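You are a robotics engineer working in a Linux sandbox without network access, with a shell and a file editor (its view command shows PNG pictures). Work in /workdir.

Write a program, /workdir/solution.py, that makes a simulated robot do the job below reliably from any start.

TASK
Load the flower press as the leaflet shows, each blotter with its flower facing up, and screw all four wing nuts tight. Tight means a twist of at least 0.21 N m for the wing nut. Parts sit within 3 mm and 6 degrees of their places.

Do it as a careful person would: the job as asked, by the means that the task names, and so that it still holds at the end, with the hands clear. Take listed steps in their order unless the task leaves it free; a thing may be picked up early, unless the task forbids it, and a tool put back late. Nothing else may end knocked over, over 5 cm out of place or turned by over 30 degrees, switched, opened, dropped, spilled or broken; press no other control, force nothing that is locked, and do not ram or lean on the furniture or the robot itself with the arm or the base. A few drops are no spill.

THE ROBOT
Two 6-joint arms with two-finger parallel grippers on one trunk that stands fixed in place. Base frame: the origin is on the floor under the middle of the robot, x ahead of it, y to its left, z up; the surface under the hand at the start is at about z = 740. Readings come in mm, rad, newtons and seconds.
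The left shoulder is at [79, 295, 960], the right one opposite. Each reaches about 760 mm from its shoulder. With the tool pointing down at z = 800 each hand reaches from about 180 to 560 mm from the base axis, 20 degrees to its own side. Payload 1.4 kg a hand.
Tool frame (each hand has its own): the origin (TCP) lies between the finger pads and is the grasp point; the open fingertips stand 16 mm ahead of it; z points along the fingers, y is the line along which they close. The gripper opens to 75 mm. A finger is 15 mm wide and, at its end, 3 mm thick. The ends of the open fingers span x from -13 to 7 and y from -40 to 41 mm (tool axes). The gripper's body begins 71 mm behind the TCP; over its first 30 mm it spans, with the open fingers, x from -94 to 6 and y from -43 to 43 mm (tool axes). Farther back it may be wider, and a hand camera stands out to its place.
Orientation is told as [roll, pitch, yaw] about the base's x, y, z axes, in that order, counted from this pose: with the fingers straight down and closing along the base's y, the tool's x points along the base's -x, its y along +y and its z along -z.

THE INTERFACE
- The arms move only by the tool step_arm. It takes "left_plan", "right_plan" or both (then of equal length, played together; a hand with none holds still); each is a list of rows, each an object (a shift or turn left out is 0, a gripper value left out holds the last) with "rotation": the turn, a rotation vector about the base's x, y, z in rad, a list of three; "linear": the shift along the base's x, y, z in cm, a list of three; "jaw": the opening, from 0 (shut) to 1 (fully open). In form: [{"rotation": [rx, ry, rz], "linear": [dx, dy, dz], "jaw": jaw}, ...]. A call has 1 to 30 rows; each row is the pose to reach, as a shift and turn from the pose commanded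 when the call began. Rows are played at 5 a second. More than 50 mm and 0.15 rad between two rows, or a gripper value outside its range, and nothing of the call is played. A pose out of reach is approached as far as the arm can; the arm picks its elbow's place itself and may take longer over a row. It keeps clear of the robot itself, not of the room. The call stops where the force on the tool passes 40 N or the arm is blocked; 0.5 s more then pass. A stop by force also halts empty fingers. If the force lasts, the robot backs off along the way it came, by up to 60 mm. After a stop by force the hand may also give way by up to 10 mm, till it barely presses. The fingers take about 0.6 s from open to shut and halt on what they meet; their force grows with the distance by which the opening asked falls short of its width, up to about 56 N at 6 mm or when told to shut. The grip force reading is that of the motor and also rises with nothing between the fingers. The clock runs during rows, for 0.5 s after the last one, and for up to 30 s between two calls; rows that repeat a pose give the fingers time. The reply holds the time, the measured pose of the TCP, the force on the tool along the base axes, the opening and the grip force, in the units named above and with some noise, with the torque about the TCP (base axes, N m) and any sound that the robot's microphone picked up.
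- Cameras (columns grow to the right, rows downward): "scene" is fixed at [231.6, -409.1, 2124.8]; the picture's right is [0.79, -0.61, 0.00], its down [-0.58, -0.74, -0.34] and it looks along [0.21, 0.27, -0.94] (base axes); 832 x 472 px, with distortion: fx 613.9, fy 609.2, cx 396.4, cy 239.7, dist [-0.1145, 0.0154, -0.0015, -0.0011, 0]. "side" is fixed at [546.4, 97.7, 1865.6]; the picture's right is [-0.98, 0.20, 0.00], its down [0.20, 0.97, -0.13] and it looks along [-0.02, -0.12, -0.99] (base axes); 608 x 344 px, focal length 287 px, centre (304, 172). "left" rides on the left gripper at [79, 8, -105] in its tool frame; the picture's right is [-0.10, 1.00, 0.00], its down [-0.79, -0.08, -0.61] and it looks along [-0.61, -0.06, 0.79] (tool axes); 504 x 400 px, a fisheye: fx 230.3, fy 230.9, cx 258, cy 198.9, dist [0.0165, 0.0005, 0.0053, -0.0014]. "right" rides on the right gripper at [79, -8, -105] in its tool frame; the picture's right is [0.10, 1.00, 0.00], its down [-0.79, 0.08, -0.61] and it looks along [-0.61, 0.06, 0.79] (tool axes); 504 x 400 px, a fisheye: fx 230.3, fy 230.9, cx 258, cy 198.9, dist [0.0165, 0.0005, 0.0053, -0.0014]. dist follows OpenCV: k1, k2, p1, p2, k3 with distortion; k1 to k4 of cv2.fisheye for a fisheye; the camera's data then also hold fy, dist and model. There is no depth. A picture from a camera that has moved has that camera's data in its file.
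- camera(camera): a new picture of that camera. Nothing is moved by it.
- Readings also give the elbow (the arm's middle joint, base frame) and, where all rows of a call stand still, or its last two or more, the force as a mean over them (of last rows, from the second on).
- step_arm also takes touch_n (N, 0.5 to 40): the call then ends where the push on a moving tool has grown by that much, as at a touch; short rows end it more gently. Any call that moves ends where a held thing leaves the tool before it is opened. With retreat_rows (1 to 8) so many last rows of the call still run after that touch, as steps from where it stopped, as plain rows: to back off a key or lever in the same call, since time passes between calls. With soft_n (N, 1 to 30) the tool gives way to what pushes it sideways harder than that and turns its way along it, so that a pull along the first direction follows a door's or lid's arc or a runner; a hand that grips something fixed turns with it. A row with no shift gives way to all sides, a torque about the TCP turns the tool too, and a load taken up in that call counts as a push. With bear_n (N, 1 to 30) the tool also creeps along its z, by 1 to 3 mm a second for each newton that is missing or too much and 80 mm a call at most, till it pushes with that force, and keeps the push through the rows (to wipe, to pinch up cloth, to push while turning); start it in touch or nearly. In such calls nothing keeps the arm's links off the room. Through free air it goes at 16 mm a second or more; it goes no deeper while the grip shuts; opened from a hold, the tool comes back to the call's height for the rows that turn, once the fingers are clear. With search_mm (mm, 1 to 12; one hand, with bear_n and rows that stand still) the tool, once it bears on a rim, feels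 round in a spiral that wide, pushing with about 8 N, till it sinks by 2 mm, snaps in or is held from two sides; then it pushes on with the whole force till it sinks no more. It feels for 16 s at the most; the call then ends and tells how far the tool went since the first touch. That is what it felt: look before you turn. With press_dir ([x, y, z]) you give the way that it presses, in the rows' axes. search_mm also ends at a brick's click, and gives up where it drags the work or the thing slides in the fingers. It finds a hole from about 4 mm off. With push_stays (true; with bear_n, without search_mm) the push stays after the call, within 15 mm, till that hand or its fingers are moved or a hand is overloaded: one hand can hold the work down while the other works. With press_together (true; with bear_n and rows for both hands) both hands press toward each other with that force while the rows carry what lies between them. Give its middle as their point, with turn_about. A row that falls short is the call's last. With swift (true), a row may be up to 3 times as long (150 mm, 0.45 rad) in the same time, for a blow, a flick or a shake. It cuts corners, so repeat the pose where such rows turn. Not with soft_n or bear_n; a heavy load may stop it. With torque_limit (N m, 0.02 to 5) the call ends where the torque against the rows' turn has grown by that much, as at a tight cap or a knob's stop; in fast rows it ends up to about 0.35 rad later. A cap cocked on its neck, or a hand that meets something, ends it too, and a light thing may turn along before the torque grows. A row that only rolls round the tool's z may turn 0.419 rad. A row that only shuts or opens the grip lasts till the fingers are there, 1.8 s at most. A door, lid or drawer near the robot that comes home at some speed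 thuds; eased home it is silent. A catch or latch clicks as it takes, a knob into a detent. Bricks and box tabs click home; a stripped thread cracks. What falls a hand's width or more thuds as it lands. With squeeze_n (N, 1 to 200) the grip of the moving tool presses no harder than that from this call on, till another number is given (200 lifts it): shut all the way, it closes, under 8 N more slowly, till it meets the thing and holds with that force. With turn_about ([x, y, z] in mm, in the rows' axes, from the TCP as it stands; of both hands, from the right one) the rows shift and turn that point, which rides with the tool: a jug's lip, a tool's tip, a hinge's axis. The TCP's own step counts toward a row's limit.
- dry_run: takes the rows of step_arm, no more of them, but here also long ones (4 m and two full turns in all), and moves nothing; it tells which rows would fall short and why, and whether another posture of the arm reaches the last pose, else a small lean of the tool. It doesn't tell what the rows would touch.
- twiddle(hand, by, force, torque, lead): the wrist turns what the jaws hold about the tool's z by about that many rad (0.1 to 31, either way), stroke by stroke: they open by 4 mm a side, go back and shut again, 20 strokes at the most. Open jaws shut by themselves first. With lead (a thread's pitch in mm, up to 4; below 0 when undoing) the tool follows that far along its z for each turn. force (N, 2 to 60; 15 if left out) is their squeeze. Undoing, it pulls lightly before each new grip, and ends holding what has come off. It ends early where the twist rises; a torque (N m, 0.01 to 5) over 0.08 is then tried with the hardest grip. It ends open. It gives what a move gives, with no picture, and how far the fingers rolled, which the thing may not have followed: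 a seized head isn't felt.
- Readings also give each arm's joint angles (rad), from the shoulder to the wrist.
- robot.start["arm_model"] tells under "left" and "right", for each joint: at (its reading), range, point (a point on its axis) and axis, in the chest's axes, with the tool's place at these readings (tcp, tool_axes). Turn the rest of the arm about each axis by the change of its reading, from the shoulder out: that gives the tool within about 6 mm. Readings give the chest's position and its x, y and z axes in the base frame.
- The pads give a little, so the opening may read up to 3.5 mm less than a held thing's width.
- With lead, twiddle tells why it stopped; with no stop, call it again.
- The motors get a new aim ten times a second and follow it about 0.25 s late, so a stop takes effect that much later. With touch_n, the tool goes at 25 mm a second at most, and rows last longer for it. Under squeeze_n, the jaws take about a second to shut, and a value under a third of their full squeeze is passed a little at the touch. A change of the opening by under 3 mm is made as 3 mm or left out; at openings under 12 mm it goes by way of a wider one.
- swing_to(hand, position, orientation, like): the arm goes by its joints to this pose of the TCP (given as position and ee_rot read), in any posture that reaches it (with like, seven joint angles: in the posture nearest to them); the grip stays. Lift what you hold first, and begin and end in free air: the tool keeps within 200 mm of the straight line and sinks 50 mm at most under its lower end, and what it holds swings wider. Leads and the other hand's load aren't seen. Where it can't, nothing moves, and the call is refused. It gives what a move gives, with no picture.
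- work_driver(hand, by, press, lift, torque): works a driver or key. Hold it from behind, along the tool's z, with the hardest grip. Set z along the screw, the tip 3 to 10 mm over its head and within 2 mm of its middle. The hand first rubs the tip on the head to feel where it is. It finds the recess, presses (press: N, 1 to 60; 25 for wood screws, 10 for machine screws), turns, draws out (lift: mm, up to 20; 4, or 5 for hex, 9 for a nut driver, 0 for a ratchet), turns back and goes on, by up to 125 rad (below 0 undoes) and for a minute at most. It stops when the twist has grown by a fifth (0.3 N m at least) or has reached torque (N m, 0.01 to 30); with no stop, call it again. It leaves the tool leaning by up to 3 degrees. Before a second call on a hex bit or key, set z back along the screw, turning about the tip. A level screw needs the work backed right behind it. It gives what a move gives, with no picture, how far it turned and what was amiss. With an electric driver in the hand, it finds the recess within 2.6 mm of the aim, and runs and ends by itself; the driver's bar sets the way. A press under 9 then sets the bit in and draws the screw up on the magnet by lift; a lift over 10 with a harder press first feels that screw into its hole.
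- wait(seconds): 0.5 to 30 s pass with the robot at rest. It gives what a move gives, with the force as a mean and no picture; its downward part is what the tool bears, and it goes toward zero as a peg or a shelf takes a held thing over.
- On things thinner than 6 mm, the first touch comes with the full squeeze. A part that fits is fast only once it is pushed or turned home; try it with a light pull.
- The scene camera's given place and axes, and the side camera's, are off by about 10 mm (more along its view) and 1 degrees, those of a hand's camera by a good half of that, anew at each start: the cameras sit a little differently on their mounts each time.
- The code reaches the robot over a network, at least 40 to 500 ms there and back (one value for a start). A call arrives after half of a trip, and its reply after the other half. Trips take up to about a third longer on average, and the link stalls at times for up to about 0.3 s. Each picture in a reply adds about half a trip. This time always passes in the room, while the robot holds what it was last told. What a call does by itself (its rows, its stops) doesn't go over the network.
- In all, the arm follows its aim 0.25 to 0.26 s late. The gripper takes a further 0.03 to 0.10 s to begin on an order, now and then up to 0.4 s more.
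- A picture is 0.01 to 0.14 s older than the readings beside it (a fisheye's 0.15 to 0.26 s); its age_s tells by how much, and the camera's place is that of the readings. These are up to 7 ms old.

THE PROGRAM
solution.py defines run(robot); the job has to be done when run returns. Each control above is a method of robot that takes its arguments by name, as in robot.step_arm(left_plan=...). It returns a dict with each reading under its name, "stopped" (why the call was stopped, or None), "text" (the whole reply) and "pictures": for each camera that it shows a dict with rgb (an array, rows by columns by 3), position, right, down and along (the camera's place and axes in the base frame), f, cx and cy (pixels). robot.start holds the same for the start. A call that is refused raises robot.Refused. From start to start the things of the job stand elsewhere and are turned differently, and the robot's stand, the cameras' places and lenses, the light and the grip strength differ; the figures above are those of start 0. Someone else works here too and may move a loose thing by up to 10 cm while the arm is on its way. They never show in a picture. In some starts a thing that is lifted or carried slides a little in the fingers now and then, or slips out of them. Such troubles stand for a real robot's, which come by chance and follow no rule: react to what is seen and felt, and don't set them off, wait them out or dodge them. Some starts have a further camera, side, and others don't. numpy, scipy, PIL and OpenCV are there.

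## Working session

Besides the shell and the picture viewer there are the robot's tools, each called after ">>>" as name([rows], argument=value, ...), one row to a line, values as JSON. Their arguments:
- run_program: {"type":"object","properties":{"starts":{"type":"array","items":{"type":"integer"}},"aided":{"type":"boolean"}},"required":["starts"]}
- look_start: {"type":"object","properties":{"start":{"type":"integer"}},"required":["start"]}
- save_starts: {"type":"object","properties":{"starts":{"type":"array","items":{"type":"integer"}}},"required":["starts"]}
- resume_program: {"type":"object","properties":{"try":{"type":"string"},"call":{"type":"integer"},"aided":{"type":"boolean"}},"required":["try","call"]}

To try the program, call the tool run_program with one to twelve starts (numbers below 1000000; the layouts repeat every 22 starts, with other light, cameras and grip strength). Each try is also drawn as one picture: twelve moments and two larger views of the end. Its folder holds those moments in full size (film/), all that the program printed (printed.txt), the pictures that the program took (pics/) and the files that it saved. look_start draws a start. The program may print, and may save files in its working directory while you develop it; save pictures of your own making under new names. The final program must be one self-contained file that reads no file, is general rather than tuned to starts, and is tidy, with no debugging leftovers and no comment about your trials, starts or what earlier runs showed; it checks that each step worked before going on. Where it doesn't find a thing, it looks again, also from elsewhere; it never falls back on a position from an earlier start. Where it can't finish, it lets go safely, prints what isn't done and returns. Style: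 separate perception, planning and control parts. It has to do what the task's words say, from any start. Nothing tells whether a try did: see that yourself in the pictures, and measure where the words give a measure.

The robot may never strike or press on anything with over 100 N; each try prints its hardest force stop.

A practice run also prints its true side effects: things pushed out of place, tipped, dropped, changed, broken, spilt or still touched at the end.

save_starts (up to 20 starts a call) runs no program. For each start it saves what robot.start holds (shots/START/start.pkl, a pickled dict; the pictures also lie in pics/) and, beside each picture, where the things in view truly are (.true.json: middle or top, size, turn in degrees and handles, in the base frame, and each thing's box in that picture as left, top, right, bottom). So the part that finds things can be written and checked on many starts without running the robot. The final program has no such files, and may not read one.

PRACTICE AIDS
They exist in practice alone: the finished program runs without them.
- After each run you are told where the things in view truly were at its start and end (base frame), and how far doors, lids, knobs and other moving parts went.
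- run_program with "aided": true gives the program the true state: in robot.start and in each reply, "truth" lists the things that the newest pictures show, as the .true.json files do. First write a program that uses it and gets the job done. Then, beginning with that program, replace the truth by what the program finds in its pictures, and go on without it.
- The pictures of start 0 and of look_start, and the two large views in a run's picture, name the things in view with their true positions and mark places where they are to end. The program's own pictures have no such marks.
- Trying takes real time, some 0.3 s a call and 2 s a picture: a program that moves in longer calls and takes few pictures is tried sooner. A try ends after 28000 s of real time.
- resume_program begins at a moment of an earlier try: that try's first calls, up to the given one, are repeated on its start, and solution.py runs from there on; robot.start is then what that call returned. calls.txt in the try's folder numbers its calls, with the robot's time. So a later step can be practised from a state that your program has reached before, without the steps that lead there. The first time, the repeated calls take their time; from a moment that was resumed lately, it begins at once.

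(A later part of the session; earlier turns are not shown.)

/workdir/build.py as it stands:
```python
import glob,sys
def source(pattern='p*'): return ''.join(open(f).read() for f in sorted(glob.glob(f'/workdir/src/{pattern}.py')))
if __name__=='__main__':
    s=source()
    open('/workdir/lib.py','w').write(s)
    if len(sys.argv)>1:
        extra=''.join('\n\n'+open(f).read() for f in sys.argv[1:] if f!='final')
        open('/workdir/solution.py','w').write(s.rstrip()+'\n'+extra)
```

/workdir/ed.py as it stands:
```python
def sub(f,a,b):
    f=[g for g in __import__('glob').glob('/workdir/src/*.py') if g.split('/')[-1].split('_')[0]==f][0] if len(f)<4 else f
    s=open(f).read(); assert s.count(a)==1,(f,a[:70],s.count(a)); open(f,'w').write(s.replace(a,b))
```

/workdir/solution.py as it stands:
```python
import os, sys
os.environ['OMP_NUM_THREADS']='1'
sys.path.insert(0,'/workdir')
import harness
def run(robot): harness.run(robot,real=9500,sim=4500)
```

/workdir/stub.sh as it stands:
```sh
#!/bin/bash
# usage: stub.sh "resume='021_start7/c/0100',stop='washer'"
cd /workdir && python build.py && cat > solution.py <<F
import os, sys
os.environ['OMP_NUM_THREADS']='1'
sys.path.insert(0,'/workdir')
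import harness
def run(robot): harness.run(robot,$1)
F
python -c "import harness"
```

```bash
cd /workdir; grep -n "def finger_probes" -A22 src/p2_vision.py; cat src/p3b_finder.py
```

```text
244:def finger_probes(view, opening):
245-    """Probes on the fingers' outlines, for a view whose pose is given in the tool frame."""
246-    levels = np.arange(15.0, -42.0, -1.5)
247-    back, thickness = finger_at(levels)
248-    points, outward, tangent = [], [], []
249-    for side in (-1, 1):
250-        inner, front = np.full(len(levels), side * opening / 2), np.full(len(levels), FINGER_FRONT)
251-        for x, y, sense in ((back, inner, -side), (front, inner + side * thickness, side)):
252-            curve = np.stack([x, y, levels], 1)
253-            points.append(curve)
254-            tangent.append(unit(np.gradient(curve, axis=0)))
255-            outward.append(np.tile([0.0, sense, 0.0], (len(curve), 1)))
256-        points.append(np.tile([FINGER_FRONT, inner + side * FINGER_THICKNESS[0] / 2, FINGER_TIP], (6, 1)))
257-        tangent.append(np.tile([0.0, 1.0, 0.0], (6, 1)))
258-        outward.append(np.tile(UP, (6, 1)))
259-    points = np.concatenate(points)
260-    return Probes(view, points, np.concatenate(outward), np.concatenate(tangent),
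261-                  np.full(len(points), "finger", object), np.zeros(len(points), int))
262-
263-
264-def fit_mount(shots, nominal):
265-    """The camera's true pose in the tool frame, from (picture, opening) shots of the empty fingers."""
266-    deviations = np.repeat([7.0, 0.008], 3)
# ======================================================================================
# Perception: finding the things whose place isn't known
# ======================================================================================

BrassGuess = collections.namedtuple("BrassGuess", "share kind pose deviations")


class Finder:
    """Brings views into the scene: follows the known things, drops those that are gone and finds missing ones.

    Each of its searches gives candidates for one kind of thing, as a pose and its deviations, the best first.
    """

    CELL = 2.5
    LEAST_SEEN, LEAST_SUPPORT = 10.0, 0.28

    def __init__(self, scene):
        self.scene = scene
        self.linked, self.found_by, self.inspected = False, {}, {}

    @staticmethod
    def _good_support(body):
        return {"tray": 0.5, "base": 0.42, "nut": 0.45, "felt": 0.55}.get(body.kind, 0.65)

    def borne_out(self, body):
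        """Whether the last view showed the body where it is thought to be.

        Brass in the fingers' shade shows little, and a washer on its edge too little for one view to tell.
        """
        shaded = body.kind in BRASS and isinstance(body.carrier, Arm)
        shown = body.support * min(body.seen / self.LEAST_SEEN, 1) > self.LEAST_SUPPORT - 0.1 * shaded
        return body.found and (shown or on_edge(body.kind, body.pose))

    def observe(self, view, arm, seek=()):
        """Takes in a view, and seeks the missing things of these kinds in it."""
        scene = self.scene
        for body in scene.loose():
            scene.loosen(body, spread(0.3, 0, 0, 0.003) if body is scene.base else spread(0.1, 0, 0, 0.0005))
        bodies = [body for body in scene.known() if self.linked or self.found_by[body] is arm]
        self._follow(view, arm, bodies)
        for body in bodies:
            in_sight = body.seen > self.LEAST_SEEN and np.linalg.norm(body.position - view.eye) < 300
            if in_sight and body.carrier in (None, arm):
                if body.support < self._good_support(body):
                    self._reconsider(view, arm, body)
                body.misses = body.misses + 1 if body.support < 0.22 else 0
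                if body.misses >= 2 and body.carrier is None:
                    scene.lose(body)
        for kind in dict.fromkeys(INVENTORY):
            if kind in seek and scene.missing(kind):
                self._discover(view, arm, kind)

    def _follow(self, view, arm, bodies):
        """Fits the known things to the view; if they fit badly as a whole, the arm may be further off than thought."""
        scene, memento = self.scene, self.scene.memento()
        support = scene.absorb(view, arm, bodies)
        if support < 0.5:
            scene.go_back(memento)
            scene.unsettle(arm, 2.8)
            better = max(support + 0.1, 0.35)
            if scene.absorb(view, arm, bodies, better) < better:
                scene.go_back(memento)
                scene.absorb(view, arm, bodies)

    def link(self, view, arm):
        """Ties the two arms' estimates together, by an observed view of the base that the other arm has found."""
        scene, memento = self.scene, self.scene.memento()
        for pose, deviations in self._search_base(view, arm):
            scene.impose_sighting(scene.base, arm, pose, deviations)
            self.linked = self._fit(view, arm, scene.base, self._good_support(scene.base))
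        if not self.linked:
            scene.go_back(memento)

    def _fit(self, view, arm, body, least_support):
        support = self.scene.absorb(view, arm, self.scene.riding_on(body), least_support)
        return support >= least_support and self.borne_out(body)

    def _reconsider(self, view, arm, body):
        """Tries other poses for a body that fits badly, and keeps one if it fits much better."""
        scene, memento, seen, support = self.scene, self.scene.memento(), body.seen, body.support
        options, fits = [(body.pose, body.freedom)], [(support + 0.12, support, seen, memento)]
        if body.carrier is None and body.kind not in BRASS:
            body.found = False
            options += [option for option in self._search(view, arm, body.kind)
                        if np.linalg.norm(option[0][:3, 3] - body.position) < (130 if support < 0.22 else 40)][:1]
            body.found = True
        elif body.carrier and body.kind == "nut":
            pinch = apply(body.pose, UP * WING_TIP_Z)
            options += [(swung(body.pose, pinch, arm.pose[:3, 1] * angle), body.freedom / 2)
                        for angle in (-0.8, -0.4, 0.4, 0.8)]
        for pose, deviations in options:
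            if body.carrier:
                scene.reset(body, pose, deviations, arm)
            else:
                scene.sight(body, arm, pose, deviations)
            if self._fit(view, arm, body, self._good_support(body) - 0.1):
                merit = body.support * (min(body.seen / seen, 1) if body.carrier else 1)
                fits.append((merit, body.support, body.seen, scene.memento()))
            scene.go_back(memento)
        _, body.support, body.seen, best = max(fits, key=lambda fit: fit[0])
        scene.go_back(best)
        view.pose = arm.pose @ arm.mount

    def _discover(self, view, arm, kind):
        new = list(zip(self.scene.missing(kind), self._search(view, arm, kind)))
        for body, (pose, deviations) in new:
            self.scene.sight(body, arm, pose, deviations)
            self.found_by[body] = arm
        for body, _ in new:
            body.found = self._fit(view, arm, body, self._good_support(body) - 0.15)

    def _search(self, view, arm, kind):
        if kind == "tray":
            return self._search_tray(view, arm)
        if not self.scene.known("tray"):
            return []
        if kind == "base":
            return self._search_base(view, arm)
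        return self._search_brass(view, arm, kind) if kind in BRASS else self._search_plates(view, arm, kind)

    def _in_bounds(self, position):
        """Whether a loose thing can be there; behind the trays stands the leaflet with its pictures of them."""
        trays = self.scene.known("tray")
        if len(trays) < 2:
            return all(np.abs(apply(inverse(trays[0].pose), position)[:2]) < [TRAY_X, TRAY_Y])
        xs, ys, _ = np.array([tray.position for tray in trays]).T
        return position[0] < xs.max() + TRAY_X + 60 and ys.min() - TRAY_Y - 110 < position[1] < ys.max() + TRAY_Y + 110

    def _unexplained(self, view, arm, kinds):
        """An image that is 1 where the picture shows neither the hand nor a known thing of these kinds."""
        image = view.past_hand(arm).copy()
        for body in self.scene.known(*kinds):
            for part in body.parts:
                outline = view.project(apply(body.pose, part))
                if np.ptp(outline, axis=0).max() < view.size[0]:
                    fill_outline(image, outline, 0)
        return cv2.erode(image, np.ones((5, 5)))

    def _placements(self, view, marks, yaws, least):
        """Poses on the table, best first, at which weighted marks cover high values of their images.

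        Each mark is an image, points at one height in the thing's frame, and their weights.
        """
        xs, ys = view.eye[0] + np.arange(-120, 400, self.CELL), view.eye[1] + np.arange(-380, 380, self.CELL)
        scores = np.zeros((len(yaws), len(xs), len(ys)), np.float32)
        for image, points, weights in marks:
            flat = view.sample(view.project(grid(xs, ys, TABLE_Z + points[0, 2])), image.astype(np.float32))
            half = int(np.linalg.norm(points[:, :2], axis=1).max() / self.CELL) + 1
            for score, yaw in zip(scores, yaws):
                kernel = np.zeros((2 * half + 1,) * 2, np.float32)
                cells = np.round((points @ turn(UP * yaw).T)[:, :2] / self.CELL).astype(int) + half
                np.add.at(kernel, tuple(cells.T), weights)
                score += cv2.filter2D(flat, -1, kernel, borderType=cv2.BORDER_CONSTANT)
        best = scores.max(0)
        while best.max() > least:
            i, j = np.unravel_index(best.argmax(), best.shape)
            yield level_pose(xs[i], ys[j], TABLE_Z, yaws[scores[:, i, j].argmax()])
            best[max(i - 24, 0):i + 25, max(j - 16, 0):j + 17] = 0

    @staticmethod
    def _border_mark(image, edges, inward=4.0, outward=5.0):
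        """A mark that rewards the image just inside the edges and penalises it just outside."""
        points = np.vstack([edges.points - inward * edges.outward, edges.points + outward * edges.outward])
        return image, points, np.repeat([1.0, -1.0], len(edges.points)) / len(edges.points)

    def _search_tray(self, view, arm):
        """Seeks a tray by its lining; the end with the small parts faces the robot's middle."""
        image = view.mask_of("lining") * self._unexplained(view, arm, ["tray"])
        mark = self._border_mark(image, Edges.rectangle(TRAY_X, TRAY_Y, TRAY_HEIGHT, "lining"), 6.0, 8.0)
        return [(pose @ level_pose(0, 0, 0, np.pi * (pose[1, 3] < 0)), spread(15, 0, 0, 0.06))
                for pose in itertools.islice(self._placements(view, [mark], np.arange(-0.3, 0.31, 0.025), 0.33), 1)]

    def _search_plates(self, view, arm, kind):
        """Seeks plates at the height of the trays, and once the press is in use at its heights too."""
        image = (view.mask_of(kind) - 0.5) * self._unexplained(view, arm, [kind])
        if (image > 0).sum() < 400:
            return []
        for level in (TRAY_REST, 30.0, 50.0, STUD_TOP)[:4 if self.scene.base.found else 1]:
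            edges = Edges.rectangle(PLATE_LENGTH / 2, PLATE_WIDTH / 2, level + THICKNESS[kind], kind)
            marks = [self._border_mark(image, edges), self._border_mark(image * 0.5, edges, 11.0, 9.0)]
            found = []
            for pose in self._placements(view, marks, np.arange(-1.56, 1.57, 0.06), 0.85):
                if self._in_bounds(pose[:3, 3]):
                    pose, deviations = self._plate_at_rest(view, kind, raised(pose, level + underside(kind)))
                    if abs(pose[2, 3] - TABLE_Z - level - underside(kind)) < 16:
                        found.append((pose, deviations))
            if found:
                return found
        return []

    def _plate_at_rest(self, view, kind, pose):
        """A plate's pose, moved along the line of sight onto what bears it, and its deviations."""
        seated = view.on_level(pose[:3, 3], TABLE_Z + TRAY_REST + underside(kind))
        for tray in self.scene.known("tray"):
            x, y, _ = apply(inverse(tray.pose), seated)
            askew = abs(wrap(yaw_of(pose) - yaw_of(tray.pose), np.pi))
            if abs(x) < 12 and np.abs(y - PLATE_SEATS_Y).min() < 9 and askew < 0.15:
                return make_pose(seated, pose[:3, :3]), spread(3, 0.1, 0.001, 0.05)
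        under = grid(*(np.arange(4, size - 3, 2) - size / 2 for size in (PLATE_LENGTH, PLATE_WIDTH)), 0)
        heights = self.scene.relief().height(apply(pose, under))
        position = view.on_level(pose[:3, 3], (heights.max() + np.percentile(heights, 90)) / 2 + underside(kind))
        deviations = spread(4, 0.2, 0.002, 0.05) if np.ptp(heights) < 1 else np.array([4, 4, 4, 0.2, 0.12, 0.05])
        return make_pose(position, pose[:3, :3]), deviations

    def _search_base(self, view, arm):
        """Seeks the base by its outline, and by its studs or the top plates on it."""
        base, free = self.scene.base, self._unexplained(view, arm, ["tray"])
        logs = cv2.GaussianBlur(np.log(view.rgb + 12), (0, 0), 1.0)
        edginess = np.clip(np.linalg.norm(np.dstack(np.gradient(logs, axis=(0, 1))), axis=2) / 0.05, 0, 1)
        marks = [self._border_mark(edginess * free, base.edges[0], 0.0, -9.0)]
        plates = [body for body in self.scene.riding_on(base) if body.kind in PLATES]
        tops = {body.local[1, 3] > 0: body for body in sorted(plates, key=lambda body: body.local[2, 3])}.values()
        reddish = (logs - np.log(view.table_colour + 12)) @ [1, -2, 1] > 0.09
        for top in tops:
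            edges = Edges(apply(top.local, top.edges[0].points), top.edges[0].outward @ top.local[:3, :3].T, top.kind)
            mask = reddish & ~view.mask_of("felt") if top.kind == "board" else view.mask_of(top.kind)
            marks.append(self._border_mark(mask * view.past_hand(arm) / len(tops), edges))
        blueness = cv2.morphologyEx(logs[..., 2] - logs[..., 0], cv2.MORPH_TOPHAT, np.ones((17, 17)))
        steel = cv2.dilate(np.clip((blueness - 0.08) / 0.12, 0, 1), np.ones((3, 3)))
        for z in () if plates else np.linspace(BASE_HEIGHT + 6, STUD_TOP - 4, 4):
            studs = np.array([stud_tip(*stud) for stud in STUDS]) + UP * (z - STUD_TOP)
            on_and_beside = np.vstack([studs, studs + [0, 12, 0], studs - [0, 12, 0]])
            marks.append((steel * free, on_and_beside, np.repeat([2, -1, -1], 4) / 32))
        yaws = yaw_of(base.pose) + np.arange(-0.6, 0.61, 0.03)
        placements = self._placements(view, marks, yaws, 0.75 - 0.02 * len(plates))
        return [(pose, spread(4, 0, 0, 0.04)) for pose in placements if self._in_bounds(pose[:3, 3])][:1]

    def _search_brass(self, view, arm, kind):
        evidence = self.brass_evidence(view, arm)
        blobs = cv2.morphologyEx((evidence > 0.3).astype(np.uint8), cv2.MORPH_CLOSE, np.ones((3, 3)))
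        _, _, statistics, centres = cv2.connectedComponentsWithStats(blobs)
        relief, found = self.scene.relief(), []
        for area, centre in zip(statistics[1:, cv2.CC_STAT_AREA], centres[1:]):
            line = view.eye + view.rays(centre) * np.arange(40.0, 330.0)[:, None]
            for spot in line[line[:, 2] < relief.height(line) + 6][:1]:
                if 50 < area * (np.linalg.norm(spot - view.eye) / view.focal[0]) ** 2 < 1200 and self._in_bounds(spot):
                    found.append(self.identify([(view, evidence)], spot))
        found = sorted((one for one in found if one.kind == kind and one.share > 0.3), key=lambda one: -one.share)
        return [(one.pose, one.deviations) for index, one in enumerate(found)
                if all(np.linalg.norm(one.pose[:3, 3] - better.pose[:3, 3]) > 12 for better in found[:index])]

    def brass_evidence(self, view, arm):
        """An image that is 1 on brass, 0 on the hand, known brass and the yellow flower, and below 0 elsewhere."""
        view.blockers = self.scene.blockers()
        free = self._unexplained(view, arm, BRASS + ("yellow",))
        return ((1.6 * view.likeness(view.rgb, "brass") - 0.6) * free).astype(np.float32)

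    def identify(self, sightings, spot, thorough=False):
        """The best guess at what brass thing lies near the spot and how, from views with their evidence."""
        cell = 0.8
        across = np.arange(-40, 41) * cell
        ground = float(np.percentile(self.scene.relief().height(spot + grid(across[33:48], across[33:48], 0)), 30))
        plane = grid(spot[0] + across, spot[1] + across, ground + 6)
        patches = []
        for view, evidence in sightings:
            patch = view.sample(view.project(plane), evidence)
            in_sight = view.unhidden(plane.reshape(-1, 3)).reshape(patch.shape)
            patches.append(np.where(in_sight | (patch > 0), patch, 0.3 * patch))

        def overlap(kind, pose, slack):
            """The brass that the thing's outline explains at its best shift, that per area, and the shifted pose.

            Of a washer on its edge only the upper half shows; what it leans on hides or shades the rest.
            """
            sums, area, parts = 0, 0, [apply(pose, part) for part in BRASS_PARTS[kind]]
            if on_edge(kind, pose):
                parts = [part[part[:, 2] > pose[2, 3]] for part in parts]
            for (view, _), patch in zip(sightings, patches):
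                stencil = np.zeros(patch.shape, np.float32)
                for part in parts:
                    fill_outline(stencil, (view.on_level(part, ground + 6) - plane[0, 0])[:, 1::-1] / cell, 1.0)
                matches = cv2.matchTemplate(np.pad(patch, slack), stencil, cv2.TM_CCORR)
                sums, area = sums + 0.3 * matches + 0.7 * cv2.dilate(matches, np.ones((5, 5))), area + stencil.sum()
            shift = (np.array(np.unravel_index(sums.argmax(), sums.shape)) - slack) * cell
            return sums.max(), sums.max() / max(area, 1), shifted(pose, np.r_[shift, 0])

        results = []
        for kind, pose, likelihood in self._brass_rests(spot, ground, thorough):
            on_peg = likelihood > 1
            explained, share, pose = overlap(kind, pose, 5 if on_peg else 14)
            deviations = spread(1.5, 0.1, 0.002, 0.15) if on_peg else spread(2, 1.0, 0.15, 0.15)
            deviations[5] *= kind == "nut" or likelihood < 1
            results.append((explained * likelihood, BrassGuess(share, kind, pose, deviations)))
        return max(results, key=lambda result: result[0])[1]

    def adopt(self, sightings, arm, spot, body):
        """Enters the missing body as what these views, the last of them the arm's present one, show at the spot."""
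        spot = self.identify(sightings, spot).pose[:3, 3]
        share, kind, pose, deviations = self.identify(sightings, spot, thorough=True)
        if share < (0.0 if on_edge(kind, pose) else 0.25) or kind != body.kind:
            return False
        self.scene.sight(body, arm, pose, deviations * 0.6)
        self.scene.absorb(sightings[-1][0], arm, [body], self.LEAST_SUPPORT)
        self.inspected[body] = body.position
        return True

    def is_settled(self, body):
        """Whether a loose brass thing sits on a peg, or has been inspected where it lies."""
        places = (self._pegs(body.kind) if lean_of(body.pose) < 0.05 else []) + [self.inspected.get(body, np.zeros(3))]
        return np.linalg.norm(places - body.position, axis=1).min() < 4

    def find_wings(self, view, arm, nut):
        """Finds anew how a nut on its stud is turned; False if it isn't to be seen there."""
        scene, pose, fits = self.scene, nut.pose, []
        for yaw in np.arange(8) * np.pi / 8:
            memento = scene.memento()
            scene.reset(nut, pose @ level_pose(0, 0, 0, yaw), spread(0.15, 1.5, 0.003, 0.15), scene.base)
            scene.absorb(view, arm, [nut], 0.0)
            fits.append((nut.support, nut.seen, scene.memento()))
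            scene.go_back(memento)
        nut.support, nut.seen, best = max(fits, key=lambda fit: fit[0])
        if self.borne_out(nut):
            scene.go_back(best)
        view.pose = arm.pose @ arm.mount
        return self.borne_out(nut)

    @staticmethod
    def shows_flower(view, blotter):
        """Whether the blotter's upper face is patterned rather than of one hue."""
        face = apply(blotter.pose, grid(np.arange(-46, 47, 2.0), np.arange(-16, 17, 2.0), 2.5).reshape(-1, 3))
        pixels = view.project(face[view.unhidden(face)])
        if len(pixels) < 50:
            return False
        logs = np.log(np.maximum(view.sample(pixels[None], cv2.GaussianBlur(view.rgb, (0, 0), 1.0))[0], 0) + 12)
        hues = logs - logs.mean(1, keepdims=True)
        return np.percentile(np.linalg.norm(hues - np.median(hues, 0), axis=1), 93) > 0.1

    def _pegs(self, kind):
        """Where washers or nuts lie when they are on their pegs in the trays."""
        return [apply(tray.pose, [x, SMALL_PARTS_Y, TRAY_REST + (kind == "washer")])
                for tray in self.scene.known("tray") for x in PEGS_X[kind]]

    def _brass_rests(self, spot, ground, propped_too):
        """The ways in which brass things can rest near the spot: kind, pose and likelihood, over 1 on a peg."""
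        yaws = np.arange(24) * np.pi / 12
        tilts = [("nut", lean, 0.0, 1.0) for lean in NUT_REST_LEANS] + [("washer", 0.0, 0.0, 1.0)]
        if propped_too:
            tilts += [("nut", lean, roll, 0.93)
                      for lean in (0.5, 1.0, 1.3, 1.57, 1.85, 2.13, 2.6) for roll in (-0.7, -0.35, 0, 0.35, 0.7)]
            tilts += [("washer", lean, 0.0, 0.93) for lean in (0.3, 0.6, 0.9, 1.2, 1.5)]
        for (kind, lean, roll, likelihood), yaw in itertools.product(tilts, yaws):
            rotation = turn(UP * yaw) @ turn([0, lean, 0]) @ turn(UP * roll)
            height = ground - (np.vstack(BRASS_PARTS[kind]) @ rotation[2]).min()
            yield kind, make_pose([*spot[:2], height], rotation), likelihood
        for kind in BRASS:
            for peg in self._pegs(kind):
                if np.linalg.norm(peg - spot) < 15:
                    yield from ((kind, level_pose(*peg, yaw), 1.1) for yaw in yaws[:12 if kind == "nut" else 1])
```

```bash
cd /workdir; cat > /tmp/e3.py <<'E'
import ed
ed.sub('p2','''        inner, front = np.full(len(levels), side * opening / 2), np.full(len(levels), FINGER_FRONT)
        for x, y, sense in ((back, inner, -side), (front, inner + side * thickness, side)):
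            curve = np.stack([x, y, levels], 1)''','''        inner = side * opening / 2
        for x, y, sense in ((back, inner, -side), (FINGER_FRONT, inner + side * thickness, side)):
            curve = np.stack(np.broadcast_arrays(x, y, levels), 1)''')
E
PYTHONPATH=. python /tmp/e3.py; ./stub.sh "real=900,sim=4500,stop='purple'"; cat src/p4_planning.py
```

```text
# ======================================================================================
# Planning: where parts belong, how to take them, where to put them, and the ways there
# ======================================================================================

TRAVEL_Z = 865.0
# Where the base is worked on: before both hands, or farther from the trunk if it has to stay on one side.
WORK_X, ONE_SIDED_WORK_X = 345.0, 366.0
LEAST_ROOM, LEAST_TURNING_RANGE = 0.03, 2.0
PITCHES = np.arange(-0.54, 0.67, 0.06)
FORWARD_PITCHES = PITCHES[PITCHES > -0.01]
# From where the gripper's body to where its camera would meet the table.
RIGHTING_PITCHES = np.linspace(-0.6, 0.98, 19)
TIPPING_LEAN, WINGS_DOWN_LEAN = 0.72, 1.85
GRASP_DEPTH = {"washer": 5.0, "nut": 7.5}
PUSH_OPENING = 6.0
# How far the hand may trail its command while it drags the base.
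DRAG_LAG = 20.0
SQUEEZE = {"felt": 7.0, "washer": 15.0, "nut": 15.0}
FIRM_SQUEEZE = {"washer": 25.0, "nut": 45.0}


def leaflet_steps():
    """The parts in the leaflet's order, each with its seat in the base's frame."""
    steps, top = [], BASE_HEIGHT
    for layer in LAYERS:
        steps += [(kind, level_pose(0, y, top + underside(kind), 0)) for kind, y in zip(layer, (STUD_Y, -STUD_Y))]
        top += THICKNESS[layer[0]]
    for kind in BRASS:
        steps += [(kind, level_pose(*stud_tip(*stud)[:2], top + underside(kind), 0)) for stud in STUDS]
        top += THICKNESS["washer"]
    return steps


def heading_of(pose):
    """The yaw at which a tool closes along the pose's y axis."""
    return np.arctan2(-pose[0, 1], pose[1, 1])


def unrest(pose):
    """How badly a part comes to rest if it is let go in this pose.

    Below 1 it comes to stand. A nut that doesn't is best laid on its wing tips, as it can't roll there.
    """
    lean = lean_of(pose)
    return lean if lean < TIPPING_LEAN else 1 + abs(lean - NUT_REST_LEANS[-1]) / 2 + abs(pose[2, 1]) / 2


def aloft(arm, pose):
    """The pose lifted to the height for travel, and set as much more upright as the arm needs it there."""
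    options = []
    for share in np.linspace(0, 1, 6):
        eased = swung(pose, pose[:3, 3], share * np.cross(UP, pose[:3, 2]))
        hull = apply(eased, arm.HULL)
        by_beam = hull[hull[:, 0] < arm.BEAM_X + 40, 2]
        options.append(raised(eased, max(0.0, TRAVEL_Z - pose[2, 3], *(arm.BEAM_Z + 20 - by_beam))))
        if arm.room(options[-1]) > LEAST_ROOM:
            break
    return max(options, key=arm.room)


def route(arm, goal):
    """Poses that take the tool to the goal: directly if it is near, else up, across by the joints and down."""
    twist = twist_between(arm.pose, goal)
    if np.linalg.norm(twist[:2]) < 20 and np.linalg.norm(twist[3:]) < 0.25:
        return [goal]
    first, last = (arm.angles_for(aloft(arm, pose))[0] for pose in (arm.pose, goal))
    shares = np.linspace(0, 1, int(np.abs(last - first).max() / 0.12) + 2)
    return [aloft(arm, arm.true_pose(first + (last - first) * share)) for share in shares] + [goal]


def viewpoint(arm, point, distance, swing=0.0):
    """The most upright pose in reach that aims the tool at the point, turned aside by the swing, or None."""
    bearing = np.arctan2(*(point - arm.points[0])[1::-1])
    for pitch in FORWARD_PITCHES:
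        pose = tool_pose(point, 0.6 * bearing + swing, pitch) @ make_pose(-UP * distance)
        if arm.room(pose) > LEAST_ROOM:
            return pose
    return None


def finger_points(levels, openings):
    """Points, in the tool frame, that outline the fingers at these levels and openings."""
    return np.array([[x, side * (opening / 2 + depth), level]
                     for level, back, thickness in zip(levels, *finger_at(np.array(levels)))
                     for x in np.linspace(back, FINGER_FRONT, 5) for depth in (0, thickness)
                     for side in (-1, 1) for opening in openings])


@functools.lru_cache(maxsize=None)
def hand_points(opening, width):
    """Points on the fingertips as they close, on the fingers behind them, and on the gripper's body and camera."""
    bulk = [grid(np.linspace(-98, 6, 6), np.linspace(-43, 43, 5), -58), grid([50, 75], [-30, 0, 30], -105)]
    return (finger_points([FINGER_REACH, 13.0, 8.0, 2.0], np.linspace(opening, width, 3)),
            finger_points(np.arange(-4.0, -60.0, -6.0), [opening]), np.vstack([part.reshape(-1, 3) for part in bulk]))


def fingertip_height(pose):
    return apply(pose, [[x, 0, FINGER_REACH] for x in (FINGER_BACK[0], FINGER_FRONT)])[:, 2].min()


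def lowest_point(tool, body):
    """The height of the fingertips or of the body that they hold, whichever is lower, with the tool at this pose."""
    return min(apply(tool @ body.local, body.points)[:, 2].min(), fingertip_height(tool))


def headroom(relief, pose, opening, width, within=2, shifts=np.zeros(3)):
    """How far the hand at the pose, or at each shift from it, is above all within so many mm of its fingertips."""
    parts = [apply(pose, points) + shifts[..., None, :] for points in hand_points(round(opening), round(width))]
    return np.min([(part[..., 2] - relief.height(part, near)).min(-1) - margin
                   for part, near, margin in zip(parts, (within, within + 1, 10), (0, 1, 3))], axis=0)


class Grasp:
    """A pinch on a body, told relative to it so that it follows the estimate.

    The pads close along the body's y turned by the heading, and take a plate so far along from its middle.
    Pads that close along the axis of a nut or washer that lies over take the upper half of its hub.
    """

    def __init__(self, arm, body, heading, pitch, along=0.0, slack=0.0):
        self.arm, self.body, self.heading, self.pitch = arm, body, heading, pitch
        self.along, self.slack = along, slack
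        self.by_hub = lies_over(body) and abs(np.sin(heading)) > 0.7
        self.depth = 5.0 if self.by_hub else GRASP_DEPTH.get(body.kind) or underside(body.kind) + 3.5
        self.ahead, self.lift, self.grounded, self.firmness = 0.0, 0.0, False, 0.0
        self.follow()

    def follow(self):
        """Takes in the body's present pose, and gives the tool's."""
        if self.body.kind in PLATES:
            self.line = self.body.pose @ level_pose(self.along, 0, 0, self.heading)
            self.contacts = apply(self.line, [[0, side * PLATE_WIDTH / 2, 0] for side in (-1, 1)])
        else:
            rotation = turn(UP * (heading_of(self.body.pose) + self.heading))
            points = apply(self.body.pose, self.body.parts[0] if self.by_hub else self.body.points)
            points = points[points[:, 2] > points[:, 2].max() - 5.5] if self.by_hub else points
            reaches = [side * points @ rotation[:, 1] for side in (-1, 1)]
            self.contacts = np.array([points[reach > reach.max() - 0.6].mean(0) for reach in reaches])
            self.line = make_pose(self.contacts.mean(0), rotation)
        self.width = (self.contacts[1] - self.contacts[0]) @ self.line[:3, 1]
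        self.forward = unit(np.cross(self.line[:3, 1], UP))
        self.deepest = self.line @ tool_pose(np.zeros(3), 0, self.pitch) @ make_pose(UP * (self.depth - FINGER_REACH))
        return self.pose

    @property
    def opening(self):
        return self.width + self.slack

    @property
    def tolerance(self):
        """How far the tool may be off along each axis. A washer topples off its rest if one pad pushes it sideways."""
        along = min(self.slack / 5, 1.8 if self.body.kind in PLATES else 1.3)
        return np.array([along, 0.7 if self.body.kind == "washer" else along, along])

    @property
    def pose(self):
        return shifted(self.deepest, self.ahead * self.forward + self.lift * UP)

    def skew(self):
        """How far the pads are from lying square on the body."""
        if self.by_hub:
            return 1.5 * abs(self.forward @ self.body.pose[:3, 2])
        return abs((self.contacts[1] - self.contacts[0]) @ self.forward) / self.width

    def _holds(self, shifts):
        """How far both contacts lie within the pads, for each shift of the tool from its deepest pose."""
        x, _, z = apply(inverse(self.deepest), self.contacts - shifts[:, None]).transpose(2, 0, 1)
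        return np.min([FINGER_REACH - z, 1.5 * (FINGER_FRONT - x), 1.5 * (x - finger_at(z)[0])], axis=(0, 2))

    def go_deep(self, relief, within, aheads=np.arange(-9.0, 9.1, 1.0)):
        """Comes as deep as the things below allow, so far ahead as holds best, and gives the share that holds.

        A grasp is grounded if the fingertips come down on what the body lies on, which makes their height sure.
        """
        shifts = np.outer(aheads, self.forward)
        shifts[:, 2] = np.maximum(-headroom(relief, self.deepest, self.opening, self.width, within, shifts), 0)
        holds = np.array([self._holds(shifts + error * self.forward) for error in (0.0, -1.3, 1.3)])
        best = (np.minimum(holds.min(0), 4.0) - 0.04 * np.abs(aheads)).argmax()
        self.ahead, self.lift = aheads[best], shifts[best, 2]
        lowest = apply(self.body.pose, self.body.points)[:, 2].min()
        self.grounded = self.lift > 0 and fingertip_height(self.pose) < lowest + 2.0
        return np.clip(holds[0, best] * (2.0 if self.grounded else 1.0) / min(self.depth, 6.0), 0, 1)

    def promise(self):
        """How well the grasp serves to stand a lying nut up, at once or by laying it down anew.

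        Wing tips that lie on the table are a sure hold, and the hub is one while they don't.
        """
        local = inverse(self.pose) @ self.body.pose
        left = min(unrest(tool_pose(np.zeros(3), 0, pitch) @ local) for pitch in RIGHTING_PITCHES)
        rights = left < TIPPING_LEAN - 0.1
        if self.by_hub != (lean_of(self.body.pose) > WINGS_DOWN_LEAN):
            return 0.9 * rights
        return -0.2 if rights or self.by_hub else -0.5

    def suits(self, opening):
        """Whether the fingers' opening shows that they have the body between them, and nothing else."""
        if self.by_hub:
            return 6.0 < opening < 13.0 if self.body.kind == "nut" else opening < 4.0
        return self.width * (0.65 if self.body.kind == "felt" else 0.8) < opening < self.width + 4


def likes(pose, others):
    """How many of the other poses are much like this one."""
    return sum(np.linalg.norm(twist_between(other, pose) / spread(25, 25, 0.4, 0.5)) < 1 for other in others)


def grasps_of(scene, body, tried=()):
    """The grasps on the body that are in reach and clear of the other things, the best first.

    Tried are tool poses that haven't led to a part being put on; grasps like them come later.
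    """
    relief, scored, lying = scene.relief(body), [], lies_over(body)
    headings = np.arange(24) * np.pi / 12 if lying or body.kind == "washer" else (0.0, np.pi)
    alongs = (0.0, -14.0, 14.0, -28.0, 28.0, -42.0, 42.0) if body.kind in PLATES else (0.0,)
    pitches = RIGHTING_PITCHES[:-3] if lying else PITCHES[::2] if body.kind == "washer" else PITCHES
    for arm, heading, pitch, along in itertools.product(scene.arms.values(), headings, pitches, alongs):
        grasp = Grasp(arm, body, heading, pitch, along)
        room = arm.room(grasp.pose) if grasp.skew() < 0.6 else 0.0
        if room < LEAST_ROOM or arm.room(raised(grasp.pose, 60)) < LEAST_ROOM / 2:
            continue
        merit = 2 * min(room, 0.12) - 0.006 * abs(along) - 0.6 * grasp.skew() - 0.05 * abs(heading_of(grasp.pose))
        merit += (grasp.promise() - 0.1 * abs(pitch) if lying else -0.5 * abs(pitch)) - 0.4 * likes(grasp.pose, tried)
        for slack in (13.0, 7.0):
            grasp = Grasp(arm, body, heading, pitch, along, slack)
            roomy, grasp.firmness = grasp.go_deep(relief, 4), grasp.go_deep(relief, 2)
            if grasp.firmness > 0.15 and arm.room(grasp.pose) > LEAST_ROOM / 2:
                own_side = 1e-4 * body.position[1] * arm.side
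                scored.append((merit + 0.6 * (roomy + grasp.firmness) + 0.03 * slack + own_side, grasp))
    return [grasp for _, grasp in sorted(scored, key=lambda pair: -pair[0])]


def ways_out(relief, points, farthest_x):
    """Free level shifts that take the points to where there is more room, each after its merit, the best first."""
    shifts, ground = [], points[:, 2].min()
    for angle, length in itertools.product(np.arange(16) * np.pi / 8, (12.0, 24.0, 48.0, 96.0)):
        way = turn(UP * angle)[:, 0]
        track = points + np.arange(4.0, length + 1, 4.0)[:, None, None] * way
        if (relief.height(track) < track[..., 2] + 2.5).all() and track[-1, :, 0].max() < farthest_x:
            room = sum((relief.height(track[-1], within) < ground + 2.5).all() for within in (3, 6, 9, 15))
            shifts.append((room - length * (2 + way[0]) / 150, way * length))
    return sorted(shifts, key=lambda pair: -pair[0])


def plan_push(scene, body, tried):
    """An arm, poses along which its fingertips sweep a hemmed-in part free, and the part's shift, or None."""
    others, everything, points = scene.relief(body), scene.relief(), apply(body.pose, body.points)
    short_of_leaflet = max(tray.position[0] for tray in scene.known("tray")) + TRAY_X + 40
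    middle, pushes, shifts = points.mean(0), [], ways_out(others, points, short_of_leaflet)[:24]
    yaws, pitches = np.linspace(-1, 1, 5), FORWARD_PITCHES[1::2]
    for (merit, shift), arm, yaw, pitch in itertools.product(shifts, scene.arms.values(), yaws, pitches):
        way, length = unit(shift), np.linalg.norm(shift)
        tool = tool_pose(middle + way * ((points - middle) @ way).min(), yaw, pitch) @ make_pose(-UP * FINGER_REACH)
        poses = [shifted(tool, way * along) for along in np.linspace(-12, length - 3, 3 + int(length / 10))]
        if arm.room(poses[0], poses[-1]) < LEAST_ROOM:
            continue
        lifts = [-headroom(others if index else everything, pose, PUSH_OPENING, PUSH_OPENING)
                 for index, pose in enumerate(poses)]
        poses = [raised(pose, max(lifts[index:])) for index, pose in enumerate(poses)]
        bite = (points[:, 2].max() - fingertip_height(poses[1])) / np.ptp(points[:, 2])
        drags_tray = length > 30 and fingertip_height(poses[1]) > TABLE_Z + 3
        if bite > 0.2 and not drags_tray:
            ease = 2 * min(bite, 0.7) - pitch - 0.2 * abs(yaw) - 1.5 * likes(poses[0], tried)
            pushes.append((merit + ease, arm, poses, shift))
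    return max(pushes, key=lambda push: push[0])[1:] if pushes else None


def lying_on(scene, body):
    """The loose plates that rest on the body."""
    points = apply(body.pose, grid(*(np.arange(low + 2, high - 1, 2) for low, high in body.boxes[0].T[:2]), 0))
    return [other for other in scene.loose(*PLATES) if other is not body and other.position[2] > body.position[2] + 1
            and (Relief([other]).height(points) > body.position[2]).mean() > 0.03]


def plan_loading(scene, body, seat, tried):
    """A grasp with which one hand brings the body to the seat, and the seat turned to suit it, or None."""
    if lies_over(body) or lying_on(scene, body):
        return None
    base = scene.base.pose
    if body.kind in PLATES:
        yaws = [np.pi * round(wrap(yaw_of(body.pose) - yaw_of(base)) / np.pi)]
    else:
        yaws = np.arange(24) * np.pi / 12
    seats = [seat @ level_pose(0, 0, 0, yaw) for yaw in yaws]
    for grasp in grasps_of(scene, body, tried)[:150]:
        tools = [base @ turned @ inverse(body.pose) @ grasp.pose for turned in seats]
        rooms = np.array([grasp.arm.room(tool, raised(tool, 60)) for tool in tools])
        if rooms.max() > LEAST_ROOM:
            ease = np.minimum(rooms, 0.2) - 0.03 * np.abs([heading_of(tool) for tool in tools]) - (rooms <= LEAST_ROOM)
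            return grasp, seats[ease.argmax()]
    return None


def can_be_righted(scene, relief, pose):
    """Whether a nut that lies in this pose, or nearly, can be taken so that one pitch of the hand stands it up."""
    yaws = np.arctan2(pose[1, 2], pose[0, 2]) + np.array([-0.25, 0.0, 0.25])
    tools = [tool_pose(apply(pose, UP * WING_TIP_Z), yaw, RIGHTING_PITCHES[0]) @ make_pose(-UP * 12) for yaw in yaws]
    tools = [raised(tool, TABLE_Z + 0.5 - fingertip_height(tool)) for tool in tools]
    return (abs(yaws[1]) < 1.6 and all(headroom(relief, tool, 44, 31) > -1 for tool in tools)
            and any(arm.room(*tools, raised(tools[1], 60)) > 2 * LEAST_ROOM for arm in scene.arms.values()))


def plan_putting_down(scene, arm, body, near, reserved, tried):
    """A tool pose that sets the held body on bare table near a point, as upright as can be; None if there is none.

    Reserved are poses of the base that have to stay free.
    """
    others = [other for other in scene.inventory if other is not body]
    relief = Relief(others, [(pose, scene.base) for pose in reserved])
    nearest_x = max(tray.position[0] for tray in scene.known("tray")) - (300 if body.kind in PLATES else 275)
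    spots = grid(np.arange(230, 460, 15.0), np.arange(-420, 421, 15.0), TABLE_Z).reshape(-1, 3)
    spots = spots[np.argsort(np.linalg.norm(spots[:, :2] - near, axis=1))]
    yaws, pitches = np.arange(-9, 10) * np.pi / 12, RIGHTING_PITCHES if body.kind == "nut" else PITCHES
    tilts = (0.0, -0.55, 0.55) if body.kind in BRASS and abs(body.local[1, 2]) > 0.7 else (0.0,)
    tools = [tool_pose(np.zeros(3), *angles) for angles in itertools.product(yaws, pitches, tilts)]

    def awkwardness(tool):
        pose = tool @ body.local
        turned = 0.3 * abs(yaw_of(pose)) if body.kind in PLATES else 0.04 * abs(heading_of(tool))
        return unrest(pose) + turned + 0.1 * abs(tool[2, 0])

    second_best = None
    for tool in sorted(tools, key=awkwardness)[:240]:
        pose = tool @ body.local
        tool = shifted(tool, np.r_[-pose[:2, 3], 0.1 - lowest_point(tool, body)])
        places = spots[:, None] + apply(tool @ body.local, body.edges[0].points)
        free = (relief.gap(places).min(1) > (22 if body.kind in PLATES else 45)) & (places[..., 0].min(1) > nearest_x)
        for goal in (shifted(tool, spot) for spot in spots[free][:120:5]):
            if (arm.room(goal, raised(goal, 50)) > LEAST_ROOM and not likes(goal, tried)
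                    and headroom(relief, goal, arm.opening + 12, arm.opening) > -2.5):
                if unrest(pose) < 1 or body.kind != "nut" or can_be_righted(scene, relief, goal @ body.local):
                    return goal
                second_best = goal if second_best is None else second_best
    return second_best


def base_outline(pose):
    return apply(pose, Edges.rectangle(BASE_LENGTH / 2, BASE_WIDTH / 2, 0, "wood").points)


def base_route(scene, work_x=WORK_X):
    """Poses along which the base slides out from between the trays to where the hands reach its studs from above."""
    trays, poses = Relief(scene.known("tray")), [scene.base.pose]

    def cost(pose):
        return 0.05 * abs(pose[1, 3]) + 25 * abs(yaw_of(pose)) - min(trays.gap(base_outline(pose)).min(), 16)

    for _ in range(60):
        (x, y), yaw = poses[-1][:2, 3], yaw_of(poses[-1])
        options = [level_pose(x + np.clip(work_x - x, -12, 12), y + shift, TABLE_Z, yaw + swing)
                   for shift in (0, -3, 3, -8, 8) for swing in (0, -0.02, 0.02)]
        best = min(options, key=cost)
        if np.allclose(best, poses[-1]):
            break
        poses.append(best)
    return base_route(scene, ONE_SIDED_WORK_X) if work_x == WORK_X and abs(poses[-1][1, 3]) > 70 else poses


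def in_the_way(scene, poses):
    """The loose parts that the base would meet along these poses, or hem in at the last of them."""
    swept, last = (Relief([], [(pose, scene.base) for pose in part]) for part in (poses, poses[-1:]))
    return [body for body in scene.loose(*PLATES, *BRASS)
            if swept.gap_to(body) < 4 or lies_over(body) and len(poses) > 6 and last.gap_to(body) < 30]


def way_back(scene, poses):
    """The base's poses in reverse but for the first, as far as each can be shifted clear of the other things."""
    others = scene.relief(*scene.riding_on(scene.base))
    shifts = sorted(grid(np.arange(-24, 1, 4.0), np.arange(-24, 25, 4.0), 0).reshape(-1, 3), key=np.linalg.norm)
    for pose in poses[:0:-1]:
        clear = [shift for shift in shifts if others.gap(base_outline(pose) + shift).min() > 4]
        if not clear:
            return
        yield shifted(pose, clear[0])


def plan_base_grip(scene, poses):
    """An arm, its tool's pose in the base's frame, and the openings to enter and to hold with; None if there is none.

    The fingers spread between the two near studs, or between the boards once these are on.
    """
    parts = scene.riding_on(scene.base)
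    top = max([BASE_HEIGHT] + [body.local[2, 3] + underside(body.kind) for body in parts if body.kind in PLATES])
    if sum(body.kind == "board" for body in parts) == 2:
        point, inward, openings = [-20.0, 0, top], [3.0, 0, -7.0], (20.0, 38.0)
    else:
        point, inward, openings = [-HOLE_X, 0, STUD_TOP], [7.0, 0, min(6.0, STUD_TOP - top - 22)], (50.0, FULL_OPENING)
    overshoot = np.clip(poses[-1][:3, 3] - poses[0][:3, 3], -DRAG_LAG, DRAG_LAG)
    places = [raised(poses[0], 60), *poses[::3], poses[-1], shifted(poses[-1], overshoot), raised(poses[-1], 60)]
    for pitch, arm in itertools.product(FORWARD_PITCHES, scene.arms_near(scene.base.position)):
        local = tool_pose(point, 0, pitch) @ make_pose(inward)
        if arm.room(*(place @ local for place in places)) > LEAST_ROOM:
            return arm, local, openings
    return None


def turning_range(arm, point):
    """The lowest and the highest yaw between which the upright tool turns about the point."""
    yaws = np.arange(-3.1, 3.11, 0.05)
    runs, _ = ndimage.label([arm.room(tool_pose(point, yaw)) > 0.02 for yaw in yaws])
    longest = yaws[runs == np.bincount(runs, runs > 0).argmax()]
    return (longest[0], longest[-1]) if runs.any() else (0.0, 0.0)


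def first_yaw(nut, offset, high):
    """The highest yaw in range at which the pads close at this angle to the nut's wings, or nearly."""
    return high - max((high + 0.15 - yaw_of(nut.pose) - offset) % np.pi - 0.15, 0.0)


def plan_turning(scene, nut, offset):
    """The arm that best turns the nut with its pads at this angle to the wings, and its lowest and highest yaw.

    By the wing tips it makes half turn after half turn, and across the hub a single stroke.
    """
    def merit(plan):
        arm, low, high = plan
        stroke = min(first_yaw(nut, offset, high) - low, 1.2) if offset else min(high - low, 3.5)
        return stroke - 0.001 * abs(arm.points[0, 1] - nut.position[1]) - 2 * (high - low < LEAST_TURNING_RANGE)

    tip = apply(scene.base.pose, stud_tip(*np.sign(nut.local[1::-1, 3])))
    return max(((arm, *turning_range(arm, tip)) for arm in scene.arms.values()), key=merit)
```

>>> run_program(starts=[154], aided=true)

```text
start 154: the program ran to its end; ended at 471 s after 246 calls; force stops 0; side effects: none; picture: runs/043_start154/film.png
truly, at the start (base frame, mm): press base middle [537.0, 3.0, 774.0], turned -89.0 degrees; felt pad middle [538.0, 443.0, 756.0], turned -90.0 degrees; pink flower blotter middle [538.0, -331.0, 755.0], turned -90.0 degrees; felt pad middle [538.0, 377.0, 756.0], turned -90.0 degrees; yellow flower blotter middle [538.0, -265.0, 755.0], turned -90.0 degrees; press board middle [538.0, 179.0, 759.0], turned -90.0 degrees; felt pad middle [538.0, 311.0, 756.0], turned -90.0 degrees; blue flower blotter middle [538.0, -463.0, 755.0], turned -90.0 degrees; felt pad middle [538.0, 245.0, 756.0], turned -90.0 degrees; purple flower blotter middle [538.0, -397.0, 755.0], turned -90.0 degrees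; press board middle [538.0, -199.0, 759.0], turned -90.0 degrees; brass washer middle [518.0, 124.0, 754.0], turned -90.0 degrees; brass washer middle [558.0, 124.0, 754.0], turned -90.0 degrees; brass washer middle [518.0, -144.0, 754.0], turned -90.0 degrees; brass washer middle [558.0, -144.0, 754.0], turned -90.0 degrees; wing nut middle [478.0, 124.0, 753.0], turned -90.0 degrees
truly, at the end (base frame, mm): press base middle [340.0, 5.0, 774.0], turned -90.0 degrees; felt pad middle [341.0, -39.0, 775.0], turned -90.0 degrees; pink flower blotter middle [339.0, 48.0, 770.0], turned -90.0 degrees; felt pad middle [340.0, 49.0, 775.0], turned -90.0 degrees; yellow flower blotter middle [339.0, 48.0, 780.0], turned -90.0 degrees; press board middle [538.0, 180.0, 759.0], turned -90.0 degrees; felt pad middle [340.0, -39.0, 765.0], turned -90.0 degrees; blue flower blotter middle [340.0, -40.0, 770.0], turned -90.0 degrees; felt pad middle [339.0, 50.0, 765.0], turned -90.0 degrees; purple flower blotter middle [538.0, -398.0, 755.0], turned -90.0 degrees; press board middle [538.0, -200.0, 759.0], turned -90.0 degrees; brass washer middle [518.0, 125.0, 754.0], turned -90.0 degrees; brass washer middle [558.0, 125.0, 754.0], turned -90.0 degrees; brass washer middle [518.0, -145.0, 754.0], turned -90.0 degrees; brass washer middle [558.0, -144.0, 754.0], turned -90.0 degrees; wing nut middle [478.0, 125.0, 753.0], turned -90.0 degrees
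stopped on purpose
calls 246 clock 470 real 568
```

```bash
cd /workdir; rm -f STOP; ./stub.sh "real=9500,sim=4500"
```

```text
(no output)
```

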